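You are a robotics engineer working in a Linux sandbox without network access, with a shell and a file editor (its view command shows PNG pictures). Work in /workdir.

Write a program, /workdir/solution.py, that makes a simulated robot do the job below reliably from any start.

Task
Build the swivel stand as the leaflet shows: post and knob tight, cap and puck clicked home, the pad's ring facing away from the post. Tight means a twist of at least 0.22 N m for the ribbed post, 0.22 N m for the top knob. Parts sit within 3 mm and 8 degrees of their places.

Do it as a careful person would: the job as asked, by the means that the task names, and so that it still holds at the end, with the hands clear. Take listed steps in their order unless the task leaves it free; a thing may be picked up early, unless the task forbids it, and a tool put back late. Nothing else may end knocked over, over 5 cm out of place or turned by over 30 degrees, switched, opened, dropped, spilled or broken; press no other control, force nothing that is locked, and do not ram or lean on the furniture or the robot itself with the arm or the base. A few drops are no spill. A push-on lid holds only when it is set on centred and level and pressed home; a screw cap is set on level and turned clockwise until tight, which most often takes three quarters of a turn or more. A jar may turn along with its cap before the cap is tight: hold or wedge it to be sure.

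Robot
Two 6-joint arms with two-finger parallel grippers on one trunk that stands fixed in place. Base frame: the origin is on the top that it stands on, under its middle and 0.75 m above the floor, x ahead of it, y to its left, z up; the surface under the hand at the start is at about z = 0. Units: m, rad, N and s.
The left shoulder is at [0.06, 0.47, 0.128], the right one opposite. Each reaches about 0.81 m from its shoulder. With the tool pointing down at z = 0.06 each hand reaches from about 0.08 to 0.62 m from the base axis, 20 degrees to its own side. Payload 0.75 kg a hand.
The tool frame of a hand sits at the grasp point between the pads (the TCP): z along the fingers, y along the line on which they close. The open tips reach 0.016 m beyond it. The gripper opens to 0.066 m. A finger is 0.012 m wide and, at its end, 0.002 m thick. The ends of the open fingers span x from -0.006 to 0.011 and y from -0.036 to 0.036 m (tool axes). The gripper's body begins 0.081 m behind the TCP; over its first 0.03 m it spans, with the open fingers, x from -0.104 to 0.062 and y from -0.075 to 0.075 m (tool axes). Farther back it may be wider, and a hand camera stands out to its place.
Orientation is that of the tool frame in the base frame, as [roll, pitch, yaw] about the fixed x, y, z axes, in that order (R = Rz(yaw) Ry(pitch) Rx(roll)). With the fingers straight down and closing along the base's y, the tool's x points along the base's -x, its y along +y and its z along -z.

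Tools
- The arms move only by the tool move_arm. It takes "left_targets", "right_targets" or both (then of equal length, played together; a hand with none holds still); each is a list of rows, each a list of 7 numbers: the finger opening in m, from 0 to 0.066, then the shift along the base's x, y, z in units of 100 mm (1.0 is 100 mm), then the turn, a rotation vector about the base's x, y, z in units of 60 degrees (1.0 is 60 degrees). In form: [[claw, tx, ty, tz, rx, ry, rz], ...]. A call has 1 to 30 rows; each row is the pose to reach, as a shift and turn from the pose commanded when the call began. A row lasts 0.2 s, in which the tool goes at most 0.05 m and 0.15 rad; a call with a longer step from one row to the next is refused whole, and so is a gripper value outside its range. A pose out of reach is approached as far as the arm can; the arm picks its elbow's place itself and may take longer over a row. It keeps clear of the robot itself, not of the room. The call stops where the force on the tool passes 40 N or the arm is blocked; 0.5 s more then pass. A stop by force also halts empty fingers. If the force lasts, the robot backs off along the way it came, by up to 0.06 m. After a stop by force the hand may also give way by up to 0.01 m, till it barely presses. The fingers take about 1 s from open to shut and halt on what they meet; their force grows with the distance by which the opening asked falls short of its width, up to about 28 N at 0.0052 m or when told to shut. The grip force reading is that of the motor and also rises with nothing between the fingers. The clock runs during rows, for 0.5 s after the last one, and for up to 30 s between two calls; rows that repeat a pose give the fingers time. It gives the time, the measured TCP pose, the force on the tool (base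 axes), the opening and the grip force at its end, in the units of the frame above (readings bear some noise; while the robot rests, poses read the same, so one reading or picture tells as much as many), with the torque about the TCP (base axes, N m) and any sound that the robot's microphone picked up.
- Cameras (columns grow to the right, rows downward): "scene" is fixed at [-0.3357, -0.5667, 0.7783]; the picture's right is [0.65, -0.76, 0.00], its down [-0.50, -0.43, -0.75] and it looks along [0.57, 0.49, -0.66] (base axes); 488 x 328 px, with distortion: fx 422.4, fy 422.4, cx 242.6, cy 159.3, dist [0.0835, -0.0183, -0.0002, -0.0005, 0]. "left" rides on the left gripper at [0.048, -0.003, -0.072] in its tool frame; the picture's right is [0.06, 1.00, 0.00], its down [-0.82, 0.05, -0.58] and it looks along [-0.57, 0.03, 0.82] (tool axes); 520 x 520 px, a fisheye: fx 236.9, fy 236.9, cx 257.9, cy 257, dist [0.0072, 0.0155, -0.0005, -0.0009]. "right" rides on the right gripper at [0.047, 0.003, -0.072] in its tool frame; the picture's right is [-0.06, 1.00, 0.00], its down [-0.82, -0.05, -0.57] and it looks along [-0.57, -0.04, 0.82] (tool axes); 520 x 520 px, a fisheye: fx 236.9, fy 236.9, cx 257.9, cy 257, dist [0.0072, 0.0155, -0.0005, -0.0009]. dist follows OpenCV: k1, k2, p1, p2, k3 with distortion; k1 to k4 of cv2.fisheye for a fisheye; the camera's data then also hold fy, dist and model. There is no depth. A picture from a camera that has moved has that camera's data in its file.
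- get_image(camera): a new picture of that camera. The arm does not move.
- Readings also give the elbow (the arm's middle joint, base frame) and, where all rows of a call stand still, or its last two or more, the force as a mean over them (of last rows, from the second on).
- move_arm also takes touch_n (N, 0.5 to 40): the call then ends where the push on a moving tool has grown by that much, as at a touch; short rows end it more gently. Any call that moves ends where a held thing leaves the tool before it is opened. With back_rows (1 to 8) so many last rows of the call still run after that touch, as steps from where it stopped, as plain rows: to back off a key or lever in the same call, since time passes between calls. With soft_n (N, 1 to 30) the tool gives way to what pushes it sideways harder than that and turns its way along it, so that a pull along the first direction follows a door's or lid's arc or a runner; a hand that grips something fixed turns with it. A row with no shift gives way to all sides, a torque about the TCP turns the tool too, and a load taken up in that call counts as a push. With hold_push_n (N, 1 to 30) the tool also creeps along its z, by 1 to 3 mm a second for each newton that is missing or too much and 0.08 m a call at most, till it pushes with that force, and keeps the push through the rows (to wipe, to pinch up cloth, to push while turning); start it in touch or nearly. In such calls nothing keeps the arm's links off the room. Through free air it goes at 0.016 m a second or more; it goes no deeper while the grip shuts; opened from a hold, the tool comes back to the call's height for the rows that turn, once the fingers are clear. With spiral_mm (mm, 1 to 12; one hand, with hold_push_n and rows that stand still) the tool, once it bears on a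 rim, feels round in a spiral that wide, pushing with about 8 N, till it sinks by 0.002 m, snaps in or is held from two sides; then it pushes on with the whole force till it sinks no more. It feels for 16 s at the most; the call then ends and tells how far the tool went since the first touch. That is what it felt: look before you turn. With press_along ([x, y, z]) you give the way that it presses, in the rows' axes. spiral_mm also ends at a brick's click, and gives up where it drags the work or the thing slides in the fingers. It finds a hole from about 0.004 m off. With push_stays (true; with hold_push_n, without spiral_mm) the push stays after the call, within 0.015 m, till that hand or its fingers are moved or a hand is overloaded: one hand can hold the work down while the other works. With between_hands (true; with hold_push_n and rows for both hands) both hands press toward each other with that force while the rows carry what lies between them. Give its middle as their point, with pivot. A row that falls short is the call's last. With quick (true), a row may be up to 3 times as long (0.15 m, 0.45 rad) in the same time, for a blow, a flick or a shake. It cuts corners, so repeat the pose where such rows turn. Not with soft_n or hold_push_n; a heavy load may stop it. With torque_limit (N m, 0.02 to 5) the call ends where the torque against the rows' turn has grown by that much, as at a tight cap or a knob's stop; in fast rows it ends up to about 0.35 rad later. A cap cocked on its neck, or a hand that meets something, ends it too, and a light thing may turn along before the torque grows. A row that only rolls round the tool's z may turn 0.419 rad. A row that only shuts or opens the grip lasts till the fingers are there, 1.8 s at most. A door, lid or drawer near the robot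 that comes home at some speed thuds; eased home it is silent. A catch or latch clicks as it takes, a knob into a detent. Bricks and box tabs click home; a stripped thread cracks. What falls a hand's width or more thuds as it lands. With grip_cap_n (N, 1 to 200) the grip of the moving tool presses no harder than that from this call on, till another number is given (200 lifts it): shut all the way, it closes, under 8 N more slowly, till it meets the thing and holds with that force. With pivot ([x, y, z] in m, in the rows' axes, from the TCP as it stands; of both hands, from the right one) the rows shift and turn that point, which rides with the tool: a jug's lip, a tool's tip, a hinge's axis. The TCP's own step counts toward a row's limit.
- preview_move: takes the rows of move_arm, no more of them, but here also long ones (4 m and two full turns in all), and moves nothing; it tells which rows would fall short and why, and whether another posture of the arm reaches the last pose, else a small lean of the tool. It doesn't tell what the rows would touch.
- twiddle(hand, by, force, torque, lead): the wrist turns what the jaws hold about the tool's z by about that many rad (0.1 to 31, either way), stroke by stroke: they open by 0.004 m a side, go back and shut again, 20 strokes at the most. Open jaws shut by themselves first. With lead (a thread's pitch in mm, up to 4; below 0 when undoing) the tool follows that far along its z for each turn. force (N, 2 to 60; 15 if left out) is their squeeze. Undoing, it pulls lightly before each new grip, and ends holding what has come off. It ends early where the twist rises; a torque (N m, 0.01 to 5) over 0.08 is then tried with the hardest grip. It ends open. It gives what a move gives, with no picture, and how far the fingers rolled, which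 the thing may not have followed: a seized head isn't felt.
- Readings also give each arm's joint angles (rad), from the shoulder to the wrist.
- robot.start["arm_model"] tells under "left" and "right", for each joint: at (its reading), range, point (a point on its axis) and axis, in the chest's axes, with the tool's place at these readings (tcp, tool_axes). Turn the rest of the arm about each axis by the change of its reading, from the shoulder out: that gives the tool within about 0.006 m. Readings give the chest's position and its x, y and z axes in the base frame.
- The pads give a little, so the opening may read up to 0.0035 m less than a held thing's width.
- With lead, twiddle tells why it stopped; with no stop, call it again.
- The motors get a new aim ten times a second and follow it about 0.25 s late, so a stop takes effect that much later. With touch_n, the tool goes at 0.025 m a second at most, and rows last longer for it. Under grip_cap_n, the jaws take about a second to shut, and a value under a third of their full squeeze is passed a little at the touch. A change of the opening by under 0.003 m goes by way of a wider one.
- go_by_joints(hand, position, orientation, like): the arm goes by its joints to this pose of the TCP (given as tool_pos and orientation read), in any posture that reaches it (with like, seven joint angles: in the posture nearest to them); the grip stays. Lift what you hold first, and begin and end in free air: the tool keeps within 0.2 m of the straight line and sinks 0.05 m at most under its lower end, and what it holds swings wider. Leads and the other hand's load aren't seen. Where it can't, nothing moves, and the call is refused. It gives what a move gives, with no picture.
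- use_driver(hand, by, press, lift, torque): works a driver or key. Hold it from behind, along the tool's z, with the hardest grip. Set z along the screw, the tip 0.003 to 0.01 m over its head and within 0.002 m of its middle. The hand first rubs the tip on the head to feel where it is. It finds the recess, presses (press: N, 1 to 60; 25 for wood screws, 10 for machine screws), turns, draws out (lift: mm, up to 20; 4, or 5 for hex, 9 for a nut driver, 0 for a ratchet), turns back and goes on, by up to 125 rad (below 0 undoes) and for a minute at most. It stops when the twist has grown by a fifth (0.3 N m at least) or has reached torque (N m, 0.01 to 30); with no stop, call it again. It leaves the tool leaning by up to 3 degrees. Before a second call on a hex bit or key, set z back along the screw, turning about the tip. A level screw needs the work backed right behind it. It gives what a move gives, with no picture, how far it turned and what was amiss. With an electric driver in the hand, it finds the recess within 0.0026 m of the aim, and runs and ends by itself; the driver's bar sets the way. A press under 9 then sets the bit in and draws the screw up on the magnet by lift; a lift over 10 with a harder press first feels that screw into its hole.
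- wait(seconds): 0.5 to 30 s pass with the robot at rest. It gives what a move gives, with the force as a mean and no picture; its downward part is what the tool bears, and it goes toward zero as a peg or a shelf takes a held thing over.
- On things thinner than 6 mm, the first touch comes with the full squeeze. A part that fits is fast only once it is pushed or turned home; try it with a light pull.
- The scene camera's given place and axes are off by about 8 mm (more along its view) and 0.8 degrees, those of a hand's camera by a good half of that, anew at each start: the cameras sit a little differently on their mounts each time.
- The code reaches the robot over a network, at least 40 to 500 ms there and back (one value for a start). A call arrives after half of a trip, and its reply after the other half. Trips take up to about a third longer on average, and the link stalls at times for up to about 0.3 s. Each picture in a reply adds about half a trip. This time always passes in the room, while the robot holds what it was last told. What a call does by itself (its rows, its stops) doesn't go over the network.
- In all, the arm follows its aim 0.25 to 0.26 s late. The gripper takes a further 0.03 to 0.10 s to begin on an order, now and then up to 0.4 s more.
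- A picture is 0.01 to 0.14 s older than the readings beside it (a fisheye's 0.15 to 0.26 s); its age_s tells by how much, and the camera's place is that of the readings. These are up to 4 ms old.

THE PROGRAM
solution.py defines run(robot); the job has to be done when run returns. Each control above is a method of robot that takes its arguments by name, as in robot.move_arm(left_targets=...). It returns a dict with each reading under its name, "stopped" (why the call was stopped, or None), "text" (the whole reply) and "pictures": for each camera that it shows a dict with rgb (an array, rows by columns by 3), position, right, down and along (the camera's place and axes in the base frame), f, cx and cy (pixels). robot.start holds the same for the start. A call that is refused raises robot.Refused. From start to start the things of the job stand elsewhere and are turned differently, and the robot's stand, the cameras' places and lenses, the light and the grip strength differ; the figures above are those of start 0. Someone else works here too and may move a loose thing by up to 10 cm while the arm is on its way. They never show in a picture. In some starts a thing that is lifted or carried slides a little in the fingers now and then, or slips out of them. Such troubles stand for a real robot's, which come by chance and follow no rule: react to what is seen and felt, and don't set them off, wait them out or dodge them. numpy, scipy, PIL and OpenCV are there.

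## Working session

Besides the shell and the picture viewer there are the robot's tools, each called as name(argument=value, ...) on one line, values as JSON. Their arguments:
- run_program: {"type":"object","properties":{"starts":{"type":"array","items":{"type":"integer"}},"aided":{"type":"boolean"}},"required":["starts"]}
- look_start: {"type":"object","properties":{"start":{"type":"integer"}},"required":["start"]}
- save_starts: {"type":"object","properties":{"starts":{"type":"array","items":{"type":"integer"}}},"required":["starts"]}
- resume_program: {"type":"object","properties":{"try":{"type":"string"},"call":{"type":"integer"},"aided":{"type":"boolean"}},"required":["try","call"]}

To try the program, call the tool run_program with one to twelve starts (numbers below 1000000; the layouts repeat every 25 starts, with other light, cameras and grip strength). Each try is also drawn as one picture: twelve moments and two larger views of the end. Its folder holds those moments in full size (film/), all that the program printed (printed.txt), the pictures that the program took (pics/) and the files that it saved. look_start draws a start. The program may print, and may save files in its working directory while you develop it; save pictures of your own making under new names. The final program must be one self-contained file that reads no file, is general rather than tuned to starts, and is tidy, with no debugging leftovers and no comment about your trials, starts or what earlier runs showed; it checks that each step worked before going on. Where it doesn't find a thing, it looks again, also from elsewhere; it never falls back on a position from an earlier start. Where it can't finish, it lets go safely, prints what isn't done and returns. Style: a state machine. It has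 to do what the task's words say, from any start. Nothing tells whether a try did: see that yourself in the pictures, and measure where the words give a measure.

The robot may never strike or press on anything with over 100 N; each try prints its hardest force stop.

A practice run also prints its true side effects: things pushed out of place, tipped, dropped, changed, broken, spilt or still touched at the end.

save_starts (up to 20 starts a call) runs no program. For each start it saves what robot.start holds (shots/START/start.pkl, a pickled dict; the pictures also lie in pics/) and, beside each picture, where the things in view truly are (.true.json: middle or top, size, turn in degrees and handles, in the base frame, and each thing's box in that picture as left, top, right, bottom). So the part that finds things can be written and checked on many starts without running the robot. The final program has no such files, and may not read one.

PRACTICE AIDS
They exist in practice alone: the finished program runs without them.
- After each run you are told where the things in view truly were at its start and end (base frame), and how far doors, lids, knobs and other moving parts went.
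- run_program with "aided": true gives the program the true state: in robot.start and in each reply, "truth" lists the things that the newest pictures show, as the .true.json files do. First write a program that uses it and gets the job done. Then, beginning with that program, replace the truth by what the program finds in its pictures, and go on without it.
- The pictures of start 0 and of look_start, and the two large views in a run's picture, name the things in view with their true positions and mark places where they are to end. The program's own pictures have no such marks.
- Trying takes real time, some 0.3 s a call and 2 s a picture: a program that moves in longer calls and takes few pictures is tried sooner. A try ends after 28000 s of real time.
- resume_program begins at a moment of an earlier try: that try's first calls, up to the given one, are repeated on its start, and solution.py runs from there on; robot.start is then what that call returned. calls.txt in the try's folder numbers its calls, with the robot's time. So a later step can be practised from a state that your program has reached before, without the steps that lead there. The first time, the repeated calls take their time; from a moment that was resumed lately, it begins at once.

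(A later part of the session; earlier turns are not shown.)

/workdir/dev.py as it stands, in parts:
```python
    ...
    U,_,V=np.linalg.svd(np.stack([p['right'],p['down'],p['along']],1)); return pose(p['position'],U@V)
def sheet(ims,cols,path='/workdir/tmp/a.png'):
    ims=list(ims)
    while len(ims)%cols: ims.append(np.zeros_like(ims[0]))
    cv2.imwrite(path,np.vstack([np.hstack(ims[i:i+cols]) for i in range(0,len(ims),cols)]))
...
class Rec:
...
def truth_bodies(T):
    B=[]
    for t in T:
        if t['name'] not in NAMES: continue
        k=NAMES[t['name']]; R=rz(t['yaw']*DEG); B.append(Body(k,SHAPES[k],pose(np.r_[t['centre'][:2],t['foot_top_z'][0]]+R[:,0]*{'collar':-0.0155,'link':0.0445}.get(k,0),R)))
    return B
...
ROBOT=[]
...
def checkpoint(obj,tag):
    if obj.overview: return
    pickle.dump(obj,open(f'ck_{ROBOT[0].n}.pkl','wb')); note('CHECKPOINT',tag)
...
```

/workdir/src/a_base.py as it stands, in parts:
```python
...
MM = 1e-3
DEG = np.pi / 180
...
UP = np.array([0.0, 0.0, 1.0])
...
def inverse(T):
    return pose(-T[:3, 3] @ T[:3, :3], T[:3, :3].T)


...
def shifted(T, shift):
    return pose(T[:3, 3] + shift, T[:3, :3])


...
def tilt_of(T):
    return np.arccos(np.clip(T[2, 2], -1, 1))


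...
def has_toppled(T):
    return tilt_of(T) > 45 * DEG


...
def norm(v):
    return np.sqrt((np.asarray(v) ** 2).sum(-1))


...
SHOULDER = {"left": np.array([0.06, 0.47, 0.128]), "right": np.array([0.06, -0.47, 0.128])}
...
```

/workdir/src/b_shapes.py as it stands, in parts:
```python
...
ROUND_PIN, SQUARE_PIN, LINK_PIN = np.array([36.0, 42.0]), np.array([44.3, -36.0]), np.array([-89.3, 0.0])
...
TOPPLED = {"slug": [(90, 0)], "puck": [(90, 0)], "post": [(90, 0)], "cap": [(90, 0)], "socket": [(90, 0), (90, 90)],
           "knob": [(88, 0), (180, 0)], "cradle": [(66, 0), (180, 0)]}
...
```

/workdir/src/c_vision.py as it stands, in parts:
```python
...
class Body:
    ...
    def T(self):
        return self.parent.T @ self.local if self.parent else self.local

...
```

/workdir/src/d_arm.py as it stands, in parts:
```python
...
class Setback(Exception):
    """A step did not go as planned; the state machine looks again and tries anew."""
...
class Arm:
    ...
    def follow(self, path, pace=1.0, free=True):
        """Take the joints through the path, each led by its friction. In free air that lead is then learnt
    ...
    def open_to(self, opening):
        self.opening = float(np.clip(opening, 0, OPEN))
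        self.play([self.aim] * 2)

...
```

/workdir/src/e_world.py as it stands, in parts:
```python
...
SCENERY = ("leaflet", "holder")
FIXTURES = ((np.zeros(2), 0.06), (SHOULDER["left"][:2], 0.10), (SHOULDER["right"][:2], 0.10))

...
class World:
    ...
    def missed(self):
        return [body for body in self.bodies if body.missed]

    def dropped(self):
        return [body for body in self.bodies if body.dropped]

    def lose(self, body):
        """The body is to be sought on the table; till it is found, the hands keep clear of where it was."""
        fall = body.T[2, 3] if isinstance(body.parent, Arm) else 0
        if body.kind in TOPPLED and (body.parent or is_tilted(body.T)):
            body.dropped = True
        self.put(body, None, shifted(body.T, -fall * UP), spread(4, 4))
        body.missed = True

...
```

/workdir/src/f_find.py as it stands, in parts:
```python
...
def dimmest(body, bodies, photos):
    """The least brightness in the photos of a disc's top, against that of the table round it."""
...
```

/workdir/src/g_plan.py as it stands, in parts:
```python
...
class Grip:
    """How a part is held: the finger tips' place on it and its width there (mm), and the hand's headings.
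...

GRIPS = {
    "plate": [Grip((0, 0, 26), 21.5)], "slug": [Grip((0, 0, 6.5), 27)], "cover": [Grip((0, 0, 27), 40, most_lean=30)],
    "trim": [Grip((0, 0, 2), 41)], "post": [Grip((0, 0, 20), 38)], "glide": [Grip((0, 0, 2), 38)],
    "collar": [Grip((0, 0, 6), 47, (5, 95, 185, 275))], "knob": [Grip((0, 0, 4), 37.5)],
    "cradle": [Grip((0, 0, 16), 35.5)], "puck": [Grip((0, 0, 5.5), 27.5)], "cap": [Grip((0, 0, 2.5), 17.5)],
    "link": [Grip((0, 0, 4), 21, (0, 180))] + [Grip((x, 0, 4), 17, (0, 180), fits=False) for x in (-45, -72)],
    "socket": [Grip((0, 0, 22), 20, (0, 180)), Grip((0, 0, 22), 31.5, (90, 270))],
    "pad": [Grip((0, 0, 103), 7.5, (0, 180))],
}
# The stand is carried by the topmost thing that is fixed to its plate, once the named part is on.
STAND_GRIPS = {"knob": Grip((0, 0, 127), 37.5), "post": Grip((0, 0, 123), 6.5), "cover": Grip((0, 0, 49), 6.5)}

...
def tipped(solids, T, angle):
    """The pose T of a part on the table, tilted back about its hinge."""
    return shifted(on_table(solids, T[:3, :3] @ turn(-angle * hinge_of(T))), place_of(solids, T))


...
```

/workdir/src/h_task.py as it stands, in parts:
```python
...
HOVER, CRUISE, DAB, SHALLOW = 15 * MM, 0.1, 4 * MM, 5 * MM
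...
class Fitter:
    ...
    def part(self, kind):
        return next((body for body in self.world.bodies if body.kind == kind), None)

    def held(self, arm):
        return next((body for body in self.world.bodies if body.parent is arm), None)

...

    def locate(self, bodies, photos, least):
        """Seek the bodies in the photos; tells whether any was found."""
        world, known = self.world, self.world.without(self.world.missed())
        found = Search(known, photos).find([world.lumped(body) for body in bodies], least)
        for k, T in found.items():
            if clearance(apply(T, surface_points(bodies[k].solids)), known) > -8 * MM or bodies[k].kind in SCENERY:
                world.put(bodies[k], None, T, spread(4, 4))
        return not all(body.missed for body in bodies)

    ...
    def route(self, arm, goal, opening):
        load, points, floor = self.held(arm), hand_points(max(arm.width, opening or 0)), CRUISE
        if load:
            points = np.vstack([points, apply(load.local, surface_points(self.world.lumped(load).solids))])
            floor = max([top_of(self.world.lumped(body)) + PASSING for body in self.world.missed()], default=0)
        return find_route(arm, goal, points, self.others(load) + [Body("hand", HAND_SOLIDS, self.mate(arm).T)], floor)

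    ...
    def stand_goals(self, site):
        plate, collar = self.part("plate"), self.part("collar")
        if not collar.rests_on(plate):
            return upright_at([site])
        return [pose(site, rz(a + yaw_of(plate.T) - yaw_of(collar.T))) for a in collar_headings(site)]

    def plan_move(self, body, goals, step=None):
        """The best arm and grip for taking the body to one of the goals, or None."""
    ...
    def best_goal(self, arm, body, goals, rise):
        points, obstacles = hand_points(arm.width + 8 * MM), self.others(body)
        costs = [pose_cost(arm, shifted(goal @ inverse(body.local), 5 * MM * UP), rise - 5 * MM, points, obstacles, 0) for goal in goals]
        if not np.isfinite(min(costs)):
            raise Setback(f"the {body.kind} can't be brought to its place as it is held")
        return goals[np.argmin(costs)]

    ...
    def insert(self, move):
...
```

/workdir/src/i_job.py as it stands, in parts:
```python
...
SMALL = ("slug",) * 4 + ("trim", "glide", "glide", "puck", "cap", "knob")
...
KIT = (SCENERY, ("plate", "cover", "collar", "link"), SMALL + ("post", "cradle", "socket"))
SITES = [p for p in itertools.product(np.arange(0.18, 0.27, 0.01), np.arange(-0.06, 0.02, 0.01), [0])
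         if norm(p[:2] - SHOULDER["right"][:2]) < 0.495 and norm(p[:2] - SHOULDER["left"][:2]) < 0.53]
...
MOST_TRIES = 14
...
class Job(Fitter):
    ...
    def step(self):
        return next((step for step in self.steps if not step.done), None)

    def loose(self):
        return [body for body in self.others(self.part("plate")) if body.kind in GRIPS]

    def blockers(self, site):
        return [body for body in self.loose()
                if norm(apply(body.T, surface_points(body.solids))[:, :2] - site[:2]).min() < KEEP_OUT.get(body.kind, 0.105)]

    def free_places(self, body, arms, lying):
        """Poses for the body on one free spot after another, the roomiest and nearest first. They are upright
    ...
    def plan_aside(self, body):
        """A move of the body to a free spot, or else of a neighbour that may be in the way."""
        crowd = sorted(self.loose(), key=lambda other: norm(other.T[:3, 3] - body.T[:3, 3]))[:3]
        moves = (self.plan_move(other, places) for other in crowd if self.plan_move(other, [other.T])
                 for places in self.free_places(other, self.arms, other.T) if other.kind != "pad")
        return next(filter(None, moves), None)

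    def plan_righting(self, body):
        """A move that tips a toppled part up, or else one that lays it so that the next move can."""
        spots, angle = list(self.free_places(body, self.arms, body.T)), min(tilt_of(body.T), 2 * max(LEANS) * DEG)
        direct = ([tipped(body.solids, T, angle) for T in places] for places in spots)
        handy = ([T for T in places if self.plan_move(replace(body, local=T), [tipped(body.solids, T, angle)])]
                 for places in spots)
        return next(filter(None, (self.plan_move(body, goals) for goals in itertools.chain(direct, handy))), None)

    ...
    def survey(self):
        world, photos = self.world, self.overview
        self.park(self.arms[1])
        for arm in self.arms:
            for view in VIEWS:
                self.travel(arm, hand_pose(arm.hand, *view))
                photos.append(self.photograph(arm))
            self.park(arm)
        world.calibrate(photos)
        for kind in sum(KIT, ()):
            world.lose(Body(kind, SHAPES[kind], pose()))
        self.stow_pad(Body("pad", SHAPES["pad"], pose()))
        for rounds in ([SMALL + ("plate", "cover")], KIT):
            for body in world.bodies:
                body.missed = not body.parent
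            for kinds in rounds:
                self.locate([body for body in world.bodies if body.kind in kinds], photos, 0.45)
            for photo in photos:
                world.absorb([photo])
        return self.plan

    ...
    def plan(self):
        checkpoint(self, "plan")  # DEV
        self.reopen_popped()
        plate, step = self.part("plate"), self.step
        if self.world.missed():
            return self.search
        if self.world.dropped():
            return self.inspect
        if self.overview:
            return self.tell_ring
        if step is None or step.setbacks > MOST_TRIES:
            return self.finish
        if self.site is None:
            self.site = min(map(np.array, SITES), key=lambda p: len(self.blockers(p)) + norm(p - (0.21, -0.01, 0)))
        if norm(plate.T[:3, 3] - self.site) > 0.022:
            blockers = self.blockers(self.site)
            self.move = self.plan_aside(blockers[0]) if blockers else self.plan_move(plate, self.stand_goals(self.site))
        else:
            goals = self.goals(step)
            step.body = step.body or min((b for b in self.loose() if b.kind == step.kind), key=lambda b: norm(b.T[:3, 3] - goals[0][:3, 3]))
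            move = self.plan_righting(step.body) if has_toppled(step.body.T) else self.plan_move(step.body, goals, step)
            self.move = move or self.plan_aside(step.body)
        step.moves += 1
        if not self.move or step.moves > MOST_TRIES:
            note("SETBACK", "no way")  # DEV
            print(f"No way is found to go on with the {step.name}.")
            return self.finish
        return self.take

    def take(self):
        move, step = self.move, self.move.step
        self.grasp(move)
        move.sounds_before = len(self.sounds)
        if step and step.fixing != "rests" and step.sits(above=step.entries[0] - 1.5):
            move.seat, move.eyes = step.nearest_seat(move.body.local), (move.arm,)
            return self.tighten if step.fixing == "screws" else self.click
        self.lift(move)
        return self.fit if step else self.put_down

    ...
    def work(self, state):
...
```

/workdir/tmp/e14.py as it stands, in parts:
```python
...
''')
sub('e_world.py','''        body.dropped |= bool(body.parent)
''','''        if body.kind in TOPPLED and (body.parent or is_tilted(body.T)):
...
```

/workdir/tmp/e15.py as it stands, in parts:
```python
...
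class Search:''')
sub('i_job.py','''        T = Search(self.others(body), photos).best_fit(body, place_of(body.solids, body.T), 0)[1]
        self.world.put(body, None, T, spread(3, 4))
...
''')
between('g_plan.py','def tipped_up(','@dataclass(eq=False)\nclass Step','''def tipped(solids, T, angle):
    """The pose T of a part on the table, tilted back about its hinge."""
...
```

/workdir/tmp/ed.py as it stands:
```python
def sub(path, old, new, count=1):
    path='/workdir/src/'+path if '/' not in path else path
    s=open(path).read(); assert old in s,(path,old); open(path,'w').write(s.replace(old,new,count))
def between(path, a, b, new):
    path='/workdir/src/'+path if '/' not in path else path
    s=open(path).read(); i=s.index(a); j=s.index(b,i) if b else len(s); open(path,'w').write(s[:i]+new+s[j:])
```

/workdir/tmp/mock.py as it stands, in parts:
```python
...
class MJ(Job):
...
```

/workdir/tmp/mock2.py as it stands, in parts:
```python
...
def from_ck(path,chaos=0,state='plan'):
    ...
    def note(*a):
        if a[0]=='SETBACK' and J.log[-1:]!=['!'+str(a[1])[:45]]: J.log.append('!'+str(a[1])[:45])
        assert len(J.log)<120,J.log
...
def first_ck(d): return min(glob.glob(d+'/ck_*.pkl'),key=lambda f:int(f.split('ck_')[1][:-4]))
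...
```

```bash
cd /workdir && export OPENBLAS_NUM_THREADS=1 && cat > tmp/e17.py <<'E'
import sys; sys.path.insert(0,'/workdir/tmp')
from ed import *
sub('e_world.py','''(SHOULDER["left"][:2], 0.10), (SHOULDER["right"][:2], 0.10))''','''(SHOULDER["left"][:2], 0.112), (SHOULDER["right"][:2], 0.112))''')
between('g_plan.py','GRIPS = {','# The stand is carried','''GRIPS = {
    "plate": [Grip((0, 0, 26), 21.5)], "slug": [Grip((0, 0, 6.5), 27)], "cover": [Grip((0, 0, 27), 40, most_lean=30)],
    "trim": [Grip((0, 0, 2), 41)], "post": [Grip((0, 0, 20), 38)], "glide": [Grip((0, 0, 2), 38)],
    "knob": [Grip((0, 0, 4), 37.5)], "cradle": [Grip((0, 0, 16), 35.5)], "puck": [Grip((0, 0, 5.5), 27.5)],
    "cap": [Grip((0, 0, 2.5), 17.5)], "pad": [Grip((0, 0, 103), 7.5, (0, 180))],
    "socket": [Grip((0, 0, 22), 20, (0, 180)), Grip((0, 0, 22), 31.5, (90, 270))],
    "link": [Grip((0, 0, 4), 21, (0, 180))] + [Grip((x, 0, 4), 17, (0, 180), fits=False) for x in (-45, -72)],
    "collar": [Grip((0, 0, 6), 47, (5, 95, 185, 275)), Grip((*ROUND_PIN, 2), 21.5, (50, 230), fits=False),
               Grip((*SQUARE_PIN, 2), 21.5, (140, 320), fits=False)],
}
''')
sub('i_job.py','''        crowd = sorted(self.loose(), key=lambda other: norm(other.T[:3, 3] - body.T[:3, 3]))[:3]
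        moves = (self.plan_move(other, places) for other in crowd if self.plan_move(other, [other.T])
                 for places in self.free_places(other, self.arms, other.T) if other.kind != "pad")
''','''        gaps = {other: norm(other.T[:2, 3] - body.T[:2, 3]) for other in self.loose() if other.kind != "pad"}
        crowd = [other for other in sorted(gaps, key=gaps.get) if gaps[other] < 0.11]
        moves = (self.plan_move(other, places) for other in crowd if self.plan_move(other, [other.T])
                 for places in self.free_places(other, self.arms, other.T))
''')
E
python tmp/e17.py; cat > tmp/y4.py <<'E'
import sys; sys.path.insert(0,'/workdir/tmp')
import s6,x7,dev
from dev import *
from multiprocessing import Pool
G=np.array(eval(os.environ.get('G','1,1,1'))); plain=dev.against_table
dev.against_table=lambda rgb,free: plain(np.clip(rgb*G,0,255).astype('f'),free)
def run(d):
    N=[]; dev.note=lambda *a: N.append(a[1]) if 'search' in a[0] else None
    if os.path.exists(d+'/rec.pkl'): J,R,t=s6.survey(d); T=sum((r.get('truth') or [] for k,n,kw,r in R.L[:R.n+1]),[])
    else: J,R=x7.survey(d[5:]); T=[]
    B=truth_bodies(T); F=sorted(sum(N[2:],[]),key=lambda x:x[1])[:2]; D=[b for b in J.world.bodies if b.kind in('slug','puck')]
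    bad=[b.kind+'?'*b.missed for b in J.world.bodies if b.missed or min([norm((b.T-c.T)[:2,3]) for c in B if c.kind==b.kind],default=0)>.015 and b.kind!='slug']
    w=sorted(((dimmest(b,J.world.bodies,J.overview),'s' if any(norm((b.T-c.T)[:2,3])<.02 for c in B) else 'P') for b in D),reverse=True)[:2]
    return f"{d[-3:]} {min(x[1] for x in N[1])} {' '.join(f'{k}{v}' for k,v in F)} {' '.join(f'{k}{v:.2f}' for v,k in w)} {bad or ''}"
if __name__=='__main__': print(' | '.join(Pool(2,maxtasksperchild=1).map(run,sys.argv[1:],1)))
E
time python tmp/y4.py runs/02[23]_* runs/025_start132
```

```text
105 0.82 glide0.84 puck0.85 P0.98 s0.57  | 108 0.79 glide0.82 link0.85 P0.98 s0.54  | 109 0.78 puck0.83 glide0.87 P1.00 s0.82  | 110 0.85 puck0.85 post0.85 P0.92 s0.59  | 111 0.81 cap0.81 cradle0.85 P1.00 s0.59  | 112 0.84 puck0.8 cradle0.87 P1.00 s0.62  | 114 0.83 puck0.85 glide0.87 P0.97 s0.56  | 115 0.8 puck0.79 cover0.89 P0.98 s0.51  | 116 0.79 glide0.89 puck0.89 P1.00 s0.60  | 117 0.82 puck0.84 glide0.89 P0.99 s0.54  | 100 0.74 glide0.82 puck0.84 P1.00 s0.54  | 101 0.82 link0.89 knob0.89 P1.00 s0.75  | 102 0.78 cradle0.84 slug0.86 P1.00 s0.67  | 103 0.74 post0.84 cap0.86 P0.96 s0.53  | 104 0.81 puck0.79 cover0.82 P0.98 s0.65  | 118 0.85 slug0.69 glide0.86 P0.94 s0.64  | 119 0.81 slug0.64 cradle0.86 P0.95 s0.74  | 120 0.8 puck0.76 post0.85 P0.97 s0.64  | 121 0.84 cap0.77 slug0.88 P1.00 s0.60  | 122 0.79 glide0.88 puck0.88 P0.98 s0.64  | 123 0.81 slug0.89 slug0.89 P1.00 s0.62  | 124 0.79 slug0.83 glide0.88 P0.92 s0.59  | 132 0.78 cradle0.83 link0.85 P0.84 P0.59 
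real	5m27.273s
user	10m12.935s
sys	0m7.589s
```

```bash
cd /workdir && export OPENBLAS_NUM_THREADS=1 && cat > tmp/e18.py <<'E'
import sys; sys.path.insert(0,'/workdir/tmp')
from ed import *
sub('i_job.py','''        for rounds in ([SMALL + ("plate", "cover")], KIT):''','''        for rounds, least in (([SMALL + ("plate", "cover")], 0.45), (KIT, 0.6)):''')
sub('i_job.py','photos, 0.45)','photos, least)')
between('i_job.py','        if step is None or step.setbacks > MOST_TRIES:','    def take(self)','''        if step is None or max(step.setbacks, step.moves) > MOST_TRIES:
            return self.finish
        if self.site is None:
            self.site = min(map(np.array, SITES), key=lambda p: len(self.blockers(p)) + norm(p - (0.21, -0.01, 0)))
        if norm(plate.T[:3, 3] - self.site) > 0.022:
            body = (self.blockers(self.site) + [plate])[0]
            self.move = self.plan_move(plate, self.stand_goals(self.site)) if body is plate else None
        else:
            goals, spares = self.goals(step), [body for body in self.loose() if body.kind == step.kind]
            body = step.body = step.body or min(spares, key=lambda spare: norm((spare.T - goals[0])[:3, 3]))
            self.move = self.plan_righting(body) if has_toppled(body.T) else self.plan_move(body, goals, step)
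        self.move, step.moves = self.move or self.plan_aside(body), step.moves + 1
        if self.move:
            return self.take
        if not body.parent:
            self.world.lose(body)
        raise Setback(f"the {body.kind} can't be gripped where it seems to be")

''')
E
python tmp/e18.py; cat > tmp/sol_drop.py <<'E'
import sys; sys.path.insert(0,'/workdir')
import dev
from dev import *
T0=time.time(); COUNT=[0]; plain=dev.note; ST=int(os.getcwd().split('start')[1]) if 'start' in os.getcwd() else 0; rng=np.random.default_rng(ST); LIMIT=80
class Enough(Exception): pass
def counted(*a):
    plain(*a); COUNT[0]+=a[0]=='SETBACK'
    if time.time()-T0>LIMIT*60: raise Enough
dev.note=counted
def let_slip(arm,why):
    arm.open_to(arm.width+9*MM); arm.opening=0.0 if False else arm.opening; arm.load_width=1
    raise Setback('EMULATED '+why)
class Drops(Job):
    "drops one part after another, and rights it"
    queue=(); tries=0
    def plan(s):
        s.site=np.array([.21,-.01,0]); s.steps[0].setbacks=0; W=s.world; s.tries+=1; checkpoint(s,'plan')
        if s.tries>12:
            note('GIVEN UP',[b.kind for b in W.bodies if b.missed or has_toppled(b.T)]); W.bodies=[b for b in W.bodies if not b.missed]
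            for b in W.bodies: b.skip=has_toppled(b.T); b.dropped=False
        if W.missed(): return s.search
        if W.dropped(): return s.inspect
        if s.overview: return s.tell_ring
        for b in W.bodies:
            if has_toppled(b.T) and not getattr(b,'skip',0):
                s.move=s.plan_righting(b) or s.plan_aside(b); note('RIGHTING',b.kind,bool(s.move))
                return s.take if s.move else s.plan
        s.tries=0; s.queue=s.queue or list(rng.permutation(list(TOPPLED))); b=s.part(s.queue.pop())
        if not b or getattr(b,'skip',0): return s.plan
        a=rng.choice([0,50,70,70])*DEG
        s.move=next(filter(None,(s.plan_move(b,[tipped(b.solids,T,-a) for T in pl]) for pl in s.free_places(b,s.arms,b.T))),None)
        return s.drop if s.move else s.plan
    def drop(s):
        s.take(); m=s.move; h=rng.uniform(.025,.1); goal=s.best_goal(m.arm,m.body,m.goals,HOVER)
        s.travel(m.arm,shifted(goal@inverse(m.body.local),h*UP)); let_slip(m.arm,f'{m.body.kind} h {h:.2f} tilt {tilt_of(goal)/DEG:.0f} at {goal[:2,3]*1e3}')
    def finish(s):
        s.tries=99; return s.plan
class Slips(Job):
    "the whole job, with parts let go on the way"
    when=None
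    def lift(s,m):
        s.when=None; super().lift(m)
        if rng.uniform()<.3 and m.step: s.when=rng.choice(['carry','hover','entry','entry'] if m.body.kind!='pad' else ['entry'])
    def travel(s,arm,goal,opening=None):
        if s.when=='carry' and s.held(arm):
            s.when=None; path=s.route(arm,goal,opening); arm.follow(path[:int(len(path)*rng.uniform(.2,.7))+1],pace=.6); let_slip(arm,'carry '+s.move.body.kind)
        super().travel(arm,goal,opening)
    def observe(s,m,slip,doubted=None):
        super().observe(m,slip,doubted)
        if s.when=='hover' or s.when=='entry' and slip==.5:
            w,s.when=s.when,None; let_slip(m.arm,f'{w} {m.body.kind}')
for c in (Drops,Slips): c.__module__='dev'; setattr(dev,c.__name__,c)
def run(robot):
    robot=Rec(robot); ROBOT[:]=[robot]; J=(Drops if ST%3==0 else Slips)(robot)
    try: J.work(J.survey)
    except Enough: print('enough',J.step and J.step.name)
    print('next',J.step and J.step.name,'sounds',''.join(s[0] for s in J.sounds),'setbacks',COUNT[0],'min',round((time.time()-T0)/60))
E
cat > tmp/m4.py <<'E'
import sys; sys.path.insert(0,'/workdir/tmp')
import mock2,sol_drop,dev
from mock2 import *
sol_drop.checkpoint=lambda *a: None; sol_drop.note=lambda *a: None
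class A(getattr(sol_drop,sys.argv[1]),MJ):
    def look(s,*a,**k):
        for b in s.world.missed():
            if b.dropped and 20*DEG<tilt_of(b.T)<80*DEG: b.local=tipped(b.solids,b.T,tilt_of(b.T)-TOPPLED[b.kind][0][0]*DEG)
        return super().look(*a,**k)
mock2.MJ=A
try: from_ck(first_ck('runs/023_start101'))
except AssertionError as e: print(' '.join(e.args[0])[:900])
E
python tmp/m4.py Drops & python tmp/m4.py Slips; wait; CHAOS=1 python tmp/mock2.py runs/023_start10[34] | cut -c1-1200
```

```text
101 cpu 18 sim 497 [ 0.26 -0.02] puck>:l plate>:l slug:l !EMULATED carry slug slug:l40 slug:l slug:l slug:l cover:l trim:l post:l !EMULATED carry post post:l !EMULATED entry post socket>:r socket>:r !the post can't be gripped where it seems to b UNDONE post
puck>:l !EMULATED puck h 0.09 tilt 0 at [412.92 207.23 slug>:l30 !EMULATED slug h 0.07 tilt 70 at [204.73 261.4 slug>:l30 knob>:r30 !EMULATED knob h 0.07 tilt 70 at [ 168.93 -243 knob>:r30 cap>:r30 !EMULATED cap h 0.09 tilt 70 at [ 317.63 -465. cap>:r30 (blind) socket>:r20 !EMULATED socket h 0.03 tilt 70 at [ 425.23 -1 socket>:r30 post>:l !EMULATED post h 0.03 tilt 50 at [163.57 252.7 post>:l30 puck>:l !EMULATED puck h 0.06 tilt 50 at [447.22 263.7 puck>:l30 cradle>:r20 !EMULATED cradle h 0.03 tilt 50 at [ 491.24 -3 cradle>:r20 post>:l !EMULATED post h 0.08 tilt 0 at [173.28 235.97 socket>:r20 !EMULATED socket h 0.07 tilt 70 at [ 204.77 -2 socket>:r30 knob>:r20 !EMULATED knob h 0.05 tilt 70 at [ 173.28 -244 knob>:r30 slug>:l !EMULATED slug h 0.10 tilt 50 at [417.3  209.7 slug>:l30 cap>:r20 !EMULATED cap h 0.08 tilt 70 at [ 522.77 -390. cap>:r30 (blind) cradle>:r !EMULATED cradle h 0.08 t
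103 cpu 25 sim 1077 [ 0.24 -0.01] plate>:l slug:l slug:l slug:l !the right arm stopped by chaos !the left arm stopped by chaos slug:l10 cover:l <plate moved> plate>:l trim:l10 post:l !the left arm stopped by chaos post:l <plate moved> plate>:l glide:l !the left arm stopped by chaos collar:r glide:l knob:r !the right arm stopped by chaos knob:r !the right arm stopped by chaos knob:l cradle:r10 <puck moved> link:r !the right arm stopped by chaos puck:r10 (blind) cap:r socket:r cap:r pad:r cap:r30 !the right arm stopped by chaos cap:r30 ok
104 cpu 21 sim 1055 [ 0.21 -0.01] slug>:l glide>:r plate>:l slug:l slug:l slug:l slug:l cover:l20 trim:l <socket moved> post:l <socket moved> glide:r collar:r glide:r knob:r <plate moved> !the right arm stopped by chaos plate>:l cradle:r10 link:r !the right arm stopped by chaos link:r !the left arm stopped by chaos puck:r30 !the right arm stopped by chaos cap:r socket:r !the right arm stopped by chaos cap:r pad:r !the right arm stopped by chaos cap:r30 ok
```

```bash
cd /workdir && ls -la && ls tmp | head -100 && wc -l src/*.py && ls runs | tail -30
```

```text
total 172
drwxr-xr-x  9 agent agent   4096 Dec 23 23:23 .
drwxr-xr-x 22 root  root    4096 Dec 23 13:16 ..
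drwxr-xr-x  2 agent agent   4096 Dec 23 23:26 __pycache__
-rw-r--r--  1 agent agent   1149 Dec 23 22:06 build.py
-rw-r--r--  1 agent agent   8183 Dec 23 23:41 dev.py
-rw-r--r--  1 agent agent   3556 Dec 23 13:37 explib.py
-rw-r--r--  1 agent agent   2107 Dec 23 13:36 geo.py
-rw-r--r--  1 agent agent   1589 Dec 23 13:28 kin.py
drwxr-xr-x  2 agent agent   4096 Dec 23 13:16 pics
drwxr-xr-x 71 agent agent   4096 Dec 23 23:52 runs
drwxr-xr-x 68 agent agent   4096 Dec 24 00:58 shots
-rw-r--r--  1 agent agent 111655 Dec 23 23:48 solution.py
drwxr-xr-x  2 agent agent   4096 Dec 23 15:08 src
drwxr-xr-x  3 agent agent   4096 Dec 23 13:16 start0
drwxr-xr-x  8 agent agent   4096 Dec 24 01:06 tmp
J132.pkl
W2.pkl
a.png
ba.py
ba2.py
built.py
c.py
c_vision_old.py
coll.py
dbg1.py
dbg2.py
e1.py
e10.py
e11.py
e12.py
e13.py
e14.py
e15.py
e16.py
e17.py
e18.py
e2.py
e3.py
e4.py
e5.py
e6.py
e7.py
e8.py
e9.py
ed.py
ev.py
f.py
f1.py
f2.py
f3.py
fing.py
fit2.py
h.py
j.py
k.py
km.py
lab
lay.py
lf.py
m1.txt
m2.txt
m3.py
m4.py
mc.py
mc_157.pkl
mem.log
mk.py
mock.py
mock2.py
mounts.pkl
n.sh
near.py
o.py
pics.py
pk.py
q.py
r1.py
rp.pkl
rp.py
s1.py
s10.py
s11.py
s12.py
s13.py
s2.py
s3.py
s4.py
s5.py
s6.py
s7.py
s8.py
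s9.py
see.py
sheet.py
sl.py
slide.py
sol_dev.py
sol_drop.py
src_021
src_022
src_023
src_024
sv
t.py
tab.py
true_101.pkl
true_102.pkl
true_104.pkl
v.py
w.py
why.py
x.py
x2.py
x3.py
x4.py
   158 src/a_base.py
   167 src/b_shapes.py
   295 src/c_vision.py
   246 src/d_arm.py
   249 src/e_world.py
   190 src/f_find.py
   248 src/g_plan.py
   408 src/h_task.py
   306 src/i_job.py
  2267 total
021_start4
021_start6
021_start7
022_start105
022_start108
022_start109
022_start110
022_start111
022_start112
022_start114
022_start115
022_start116
022_start117
023_start100
023_start101
023_start102
023_start103
023_start104
023_start118
023_start119
023_start120
023_start121
023_start122
023_start123
023_start124
024_start101
024_start102
024_start104
025_start131
025_start132
```

```bash
cd /workdir && cat src/i_job.py
```

```text
# ---------------------------------------------------------------- the state machine

SMALL = ("slug",) * 4 + ("trim", "glide", "glide", "puck", "cap", "knob")
# Things are sought in these rounds, the large ones first.
KIT = (SCENERY, ("plate", "cover", "collar", "link"), SMALL + ("post", "cradle", "socket"))
SITES = [p for p in itertools.product(np.arange(0.18, 0.27, 0.01), np.arange(-0.06, 0.02, 0.01), [0])
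         if norm(p[:2] - SHOULDER["right"][:2]) < 0.495 and norm(p[:2] - SHOULDER["left"][:2]) < 0.53]
KEEP_OUT = {"slug": 0.086, "cover": 0.08, "trim": 0.09, "post": 0.11, "link": 0.13, "socket": 0.13}
MOST_TRIES = 14


def upright_at(places):
    return [pose(place, rz(a * DEG)) for place in places for a in ANY_TURN]


class Job(Fitter):
    """Each state is a method that does its work and gives the next state."""

    def __init__(self, robot):
        super().__init__(robot)
        self.site, self.move, self.overview = None, None, []

    @property
    def step(self):
        return next((step for step in self.steps if not step.done), None)

    def loose(self):
        return [body for body in self.others(self.part("plate")) if body.kind in GRIPS]

    def blockers(self, site):
        return [body for body in self.loose()
                if norm(apply(body.T, surface_points(body.solids))[:, :2] - site[:2]).min() < KEEP_OUT.get(body.kind, 0.105)]

    def free_places(self, body, arms, lying):
        """Poses for the body on one free spot after another, the roomiest and nearest first. They are upright
        unless it had toppled where it was lying."""
        others = self.others(body) + [Body("site", [disc(110, 0, 20, DARK)], pose(self.site))]
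        outline, start = surface_points(body.solids), body.T[:3, 3]
        rest = lying[:3, :3] if has_toppled(lying) else np.eye(3)
        turned = [on_table(body.solids, rz(a * DEG) @ rest) for a in ANY_TURN]
        enough = norm(apply(turned[0], outline)[:, :2]).max() + 0.04

        def merit(spot):
            room, head_room = clearance(spot[None], others, enough), clearance(spot[None] + 0.11 * UP, others, 0.15)
            return 12 * room + 4 * head_room - norm(spot - start)

        spots, offered = [SHOULDER[arm.hand] * [1, 1, 0] + reach * rz(SIDE[arm.hand] * bearing)[:, 0] for arm in arms
                          for reach in np.arange(0.26, 0.48, 0.03) for bearing in np.arange(0, 1.4, 0.08)], [start]
        for spot in sorted(spots, key=merit, reverse=True):
            if len(offered) <= 8 and norm(np.array(offered) - spot).min() > 0.06:
                offered.append(spot)
                yield [shifted(T, spot) for T in turned if clearance(apply(T, outline) + spot, others) > 0.015]

    def plan_aside(self, body):
        """A move of the body to a free spot, or else of a neighbour that may be in the way."""
        gaps = {other: norm(other.T[:2, 3] - body.T[:2, 3]) for other in self.loose() if other.kind != "pad"}
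        crowd = [other for other in sorted(gaps, key=gaps.get) if gaps[other] < 0.11]
        moves = (self.plan_move(other, places) for other in crowd if self.plan_move(other, [other.T])
                 for places in self.free_places(other, self.arms, other.T))
        return next(filter(None, moves), None)

    def plan_righting(self, body):
        """A move that tips a toppled part up, or else one that lays it so that the next move can."""
        spots, angle = list(self.free_places(body, self.arms, body.T)), min(tilt_of(body.T), 2 * max(LEANS) * DEG)
        direct = ([tipped(body.solids, T, angle) for T in places] for places in spots)
        handy = ([T for T in places if self.plan_move(replace(body, local=T), [tipped(body.solids, T, angle)])]
                 for places in spots)
        return next(filter(None, (self.plan_move(body, goals) for goals in itertools.chain(direct, handy))), None)

    def reopen_popped(self):
        """If fewer parts are clicked home than should be, the likeliest one is to be pressed again."""
        home = [step for step in reversed(self.steps) if step.fixing == "clicks" and step.done]
        suspect = min(home, key=lambda step: step.silent_presses, default=None)
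        if home and self.sounds.count("snap") - self.sounds.count("pop") < len(home) and suspect.silent_presses < 2:
            suspect.done = False

    # ---- states

    def survey(self):
        world, photos = self.world, self.overview
        self.park(self.arms[1])
        for arm in self.arms:
            for view in VIEWS:
                self.travel(arm, hand_pose(arm.hand, *view))
                photos.append(self.photograph(arm))
            self.park(arm)
        world.calibrate(photos)
        for kind in sum(KIT, ()):
            world.lose(Body(kind, SHAPES[kind], pose()))
        self.stow_pad(Body("pad", SHAPES["pad"], pose()))
        for rounds, least in (([SMALL + ("plate", "cover")], 0.45), (KIT, 0.6)):
            for body in world.bodies:
                body.missed = not body.parent
            for kinds in rounds:
                self.locate([body for body in world.bodies if body.kind in kinds], photos, least)
            for photo in photos:
                world.absorb([photo])
        return self.plan

    def tell_ring(self):
        holder = self.part("holder")
        if not ring_is_in_front(self.part("pad"), self.overview):
            self.world.put(holder, None, holder.T @ pose(R=rz(np.pi)), spread(2, 2))
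        return self.tell_puck

    def tell_puck(self):
        """The puck is shaped much like a slug, but it is white from every side, and steel only where it mirrors
        a lamp. Discs that leave a doubt are looked at from the side."""
        world = self.world
        discs = [body for body in world.bodies if body.kind in ("slug", "puck")]
        whiteness = {body: dimmest(body, world.bodies, self.overview) for body in discs}
        for arm, body in itertools.product(self.arms, sorted(discs, key=whiteness.get)):
            if min(whiteness[body], sorted(whiteness.values())[-2]) > 0.68:
                whiteness[body] = min(whiteness[body], dimmest(body, world.bodies, self.side_photos(arm, body)))
        note("   whiteness", [(body.kind, round(float(w), 2)) for body, w in whiteness.items()])  # DEV
        puck, whitest = self.part("puck"), max(discs, key=whiteness.get)
        for body, T in ((puck, whitest.T), (whitest, puck.T)):
            world.put(body, None, T, spread(2, 2))
        self.overview = []
        return self.plan

    def search(self):
        """Look from one place after another, the nearest first, until the missed thing is found. If it shows
        plainly in none of the photos, the best match in all of them will do."""
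        body, photos = self.world.missed()[0], []
        views = [(arm, hand_pose(arm.hand, *view)) for arm in self.arms for view in VIEWS]
        for arm, view in sorted(views, key=lambda v: norm(apply(v[1], (-0.08, 0, 0.2)) - body.T[:3, 3])):
            if body.missed and clearance(apply(view, hand_points(OPEN)), self.world.bodies) > 0.03:
                self.park(self.mate(arm))
                self.travel(arm, view, OPEN)
                self.look(arm)
                photos += self.clues[-1:]
        if not body.missed or self.locate([body], photos, 0.55):
            return self.plan
        print(f"The {body.kind} can't be found.")
        return self.finish

    def inspect(self):
        """Look at a dropped part from the side as well, to be sure which way up it lies."""
        body, photos = self.world.dropped()[0], self.clues
        across = 3 * cross(body.T[:3, 2], UP)
        for arm in self.arms:
            self.park(self.mate(arm))
            photos = photos + self.side_photos(arm, body, across)
        body.local = T = Search(self.others(body), photos).best_fit(body, place_of(body.solids, body.T), 0)[1]
        if body.kind in HOLE_WIDTHS and not hole_is_below(body, photos):
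            T = tipped(body.solids, T, np.pi)
        self.world.put(body, None, T, spread(3, 4))
        note("   inspected", body.kind, tilt_of(T) / DEG, T[:3, 2], place_of(body.solids, T) * 1e3, true_of(body.kind, T[:3, 3]))  # DEV
        body.dropped = False
        return self.plan

    def plan(self):
        checkpoint(self, "plan")  # DEV
        self.reopen_popped()
        plate, step = self.part("plate"), self.step
        if self.world.missed():
            return self.search
        if self.world.dropped():
            return self.inspect
        if self.overview:
            return self.tell_ring
        if step is None or max(step.setbacks, step.moves) > MOST_TRIES:
            return self.finish
        if self.site is None:
            self.site = min(map(np.array, SITES), key=lambda p: len(self.blockers(p)) + norm(p - (0.21, -0.01, 0)))
        if norm(plate.T[:3, 3] - self.site) > 0.022:
            body = (self.blockers(self.site) + [plate])[0]
            self.move = self.plan_move(plate, self.stand_goals(self.site)) if body is plate else None
        else:
            goals, spares = self.goals(step), [body for body in self.loose() if body.kind == step.kind]
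            body = step.body = step.body or min(spares, key=lambda spare: norm((spare.T - goals[0])[:3, 3]))
            self.move = self.plan_righting(body) if has_toppled(body.T) else self.plan_move(body, goals, step)
        self.move, step.moves = self.move or self.plan_aside(body), step.moves + 1
        if self.move:
            return self.take
        if not body.parent:
            self.world.lose(body)
        raise Setback(f"the {body.kind} can't be gripped where it seems to be")

    def take(self):
        move, step = self.move, self.move.step
        self.grasp(move)
        move.sounds_before = len(self.sounds)
        if step and step.fixing != "rests" and step.sits(above=step.entries[0] - 1.5):
            move.seat, move.eyes = step.nearest_seat(move.body.local), (move.arm,)
            return self.tighten if step.fixing == "screws" else self.click
        self.lift(move)
        return self.fit if step else self.put_down

    def put_down(self):
        self.park(self.mate(self.move.arm))
        self.set_down(self.move.arm, self.move.body, self.move.goals)
        note("   set down", truth_offset(self.move.body))  # DEV
        return self.plan

    def put_back(self):
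        """Return the held part to where it lay, or to a free spot, so that it can be gripped anew."""
        move = self.move
        if move.body.kind == "pad":
            move.step = replace(PAD_IN_HOLDER, body=move.body)
            return self.fit
        free = clearance(apply(move.origin, surface_points(move.body.solids)), self.others(move.body)) > 0.01
        places = next(self.free_places(move.body, [move.arm], move.origin))
        move.step, move.goals = None, [move.origin] + places if free else places
        return self.put_down

    def fit(self):
        checkpoint(self, "fit")  # DEV
        move = self.move
        if move.step in self.steps and (move.tries > 2 or self.part("plate").missed or not move.held_well()):
            return self.put_back
        self.bring(move)
        self.insert(move)
        return {"rests": self.let_go, "screws": self.tighten, "clicks": self.click}[move.step.fixing]

    def tighten(self):
        self.screw(self.move)
        return self.let_go

    def click(self):
        move = self.move
        for force in (12, 19, 26):
            if not self.has_clicked(move):
                move.arm.press(force)
                note("   press", force, move.arm.T[2, 3] * 1e3, move.arm.reply[move.arm.hand + "_force"])  # DEV
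        if not self.has_clicked(move):
            if self.held(move.arm):
                raise Setback(f"the {move.body.kind} does not click")
            move.step.silent_presses += 1
        return self.let_go

    def let_go(self):
        move, carrier = self.move, self.part(self.move.step.carrier)
        if move.body.kind == "socket":
            move.seat = pose(move.seat[:3, 3])  # It is the same either way round, and the pad's turn counts from it.
        if move.slipped:
            self.world.put(move.body, carrier, move.seat, spread(1, 4, 2, 3))
        else:
            move.arm.press(5 if move.step.fixing == "clicks" else 0)
            self.release(move.arm, move.body, carrier, move.seat)
        return self.check

    def check(self):
        """Look whether the part sits. One that has slipped may well be elsewhere, so it has to show plainly."""
        move = self.move
        body, step, least = move.body, move.step, 0.55 if move.slipped else 0.2
        stuck = [shifted(move.seat, height * MM * UP) for height in np.arange(0, step.entries[-1] + 3, 4)]
        seen = self.look(*move.eyes, guesses={body: (stuck + strayed(body)[0], spread(1, 4, 2, 3))},
                         doubted=body if move.slipped else None)
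        note("   seen", seen[body], twist_between(move.seat, body.local) * 1e3, true_of(body.kind, body.T[:3, 3]))  # DEV
        if seen[body] < least and seen[self.part("plate")] > 0.2:
            self.world.lose(body)
        if seen[body] < least or not step.sits():
            raise Setback(f"the {step.name} does not sit right")
        step.done = step.fixing == "rests" or not move.slipped
        return self.plan

    def recover(self):
        """Get the hands clear and look; then go on with the part that is still held, if any."""
        move, step = self.move, self.step or self.steps[-1]
        step.setbacks += 1
        if step.setbacks > MOST_TRIES + 3:
            return self.finish
        over_seat = move and move.step and move.eyes and self.held(move.arm) and norm(self.offset(move)[:2]) < 8 * MM
        for arm in self.arms:
            self.get_clear(arm)
        if not self.world.bodies:
            return self.survey
        if over_seat and not self.held(move.arm):
            move.slipped = True
            return self.let_go
        self.look(*self.arms)
        if not move or not self.held(move.arm):
            return self.plan
        move.tries += 1
        return self.fit if move.step else self.put_back if move.tries > 2 else self.put_down

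    def finish(self):
        """Set down whatever is still held, and take the hands away."""
        for arm in self.arms:
            load = self.held(arm)
            if load:
                arm.sink(load.T[2, 3] + 5 * MM)
                self.release(arm, load, None, load.T)
        for arm in self.arms:
            self.park(arm)

    def work(self, state):
        while state:
            try:
                state = state()
            except (Setback, self.arms[0].robot.Refused) as trouble:
                note("SETBACK", trouble)  # DEV
                if False:  # DEV
                    print(f"Setback: {trouble}.")  # DEDENT
                state = None if state == self.finish else self.recover


def run(robot):
    job = Job(robot)
    job.work(job.survey)
    undone = [step.name for step in job.steps if not step.done]
    print(f"Not done: {', '.join(undone)}." if undone else "The stand is built.")
```

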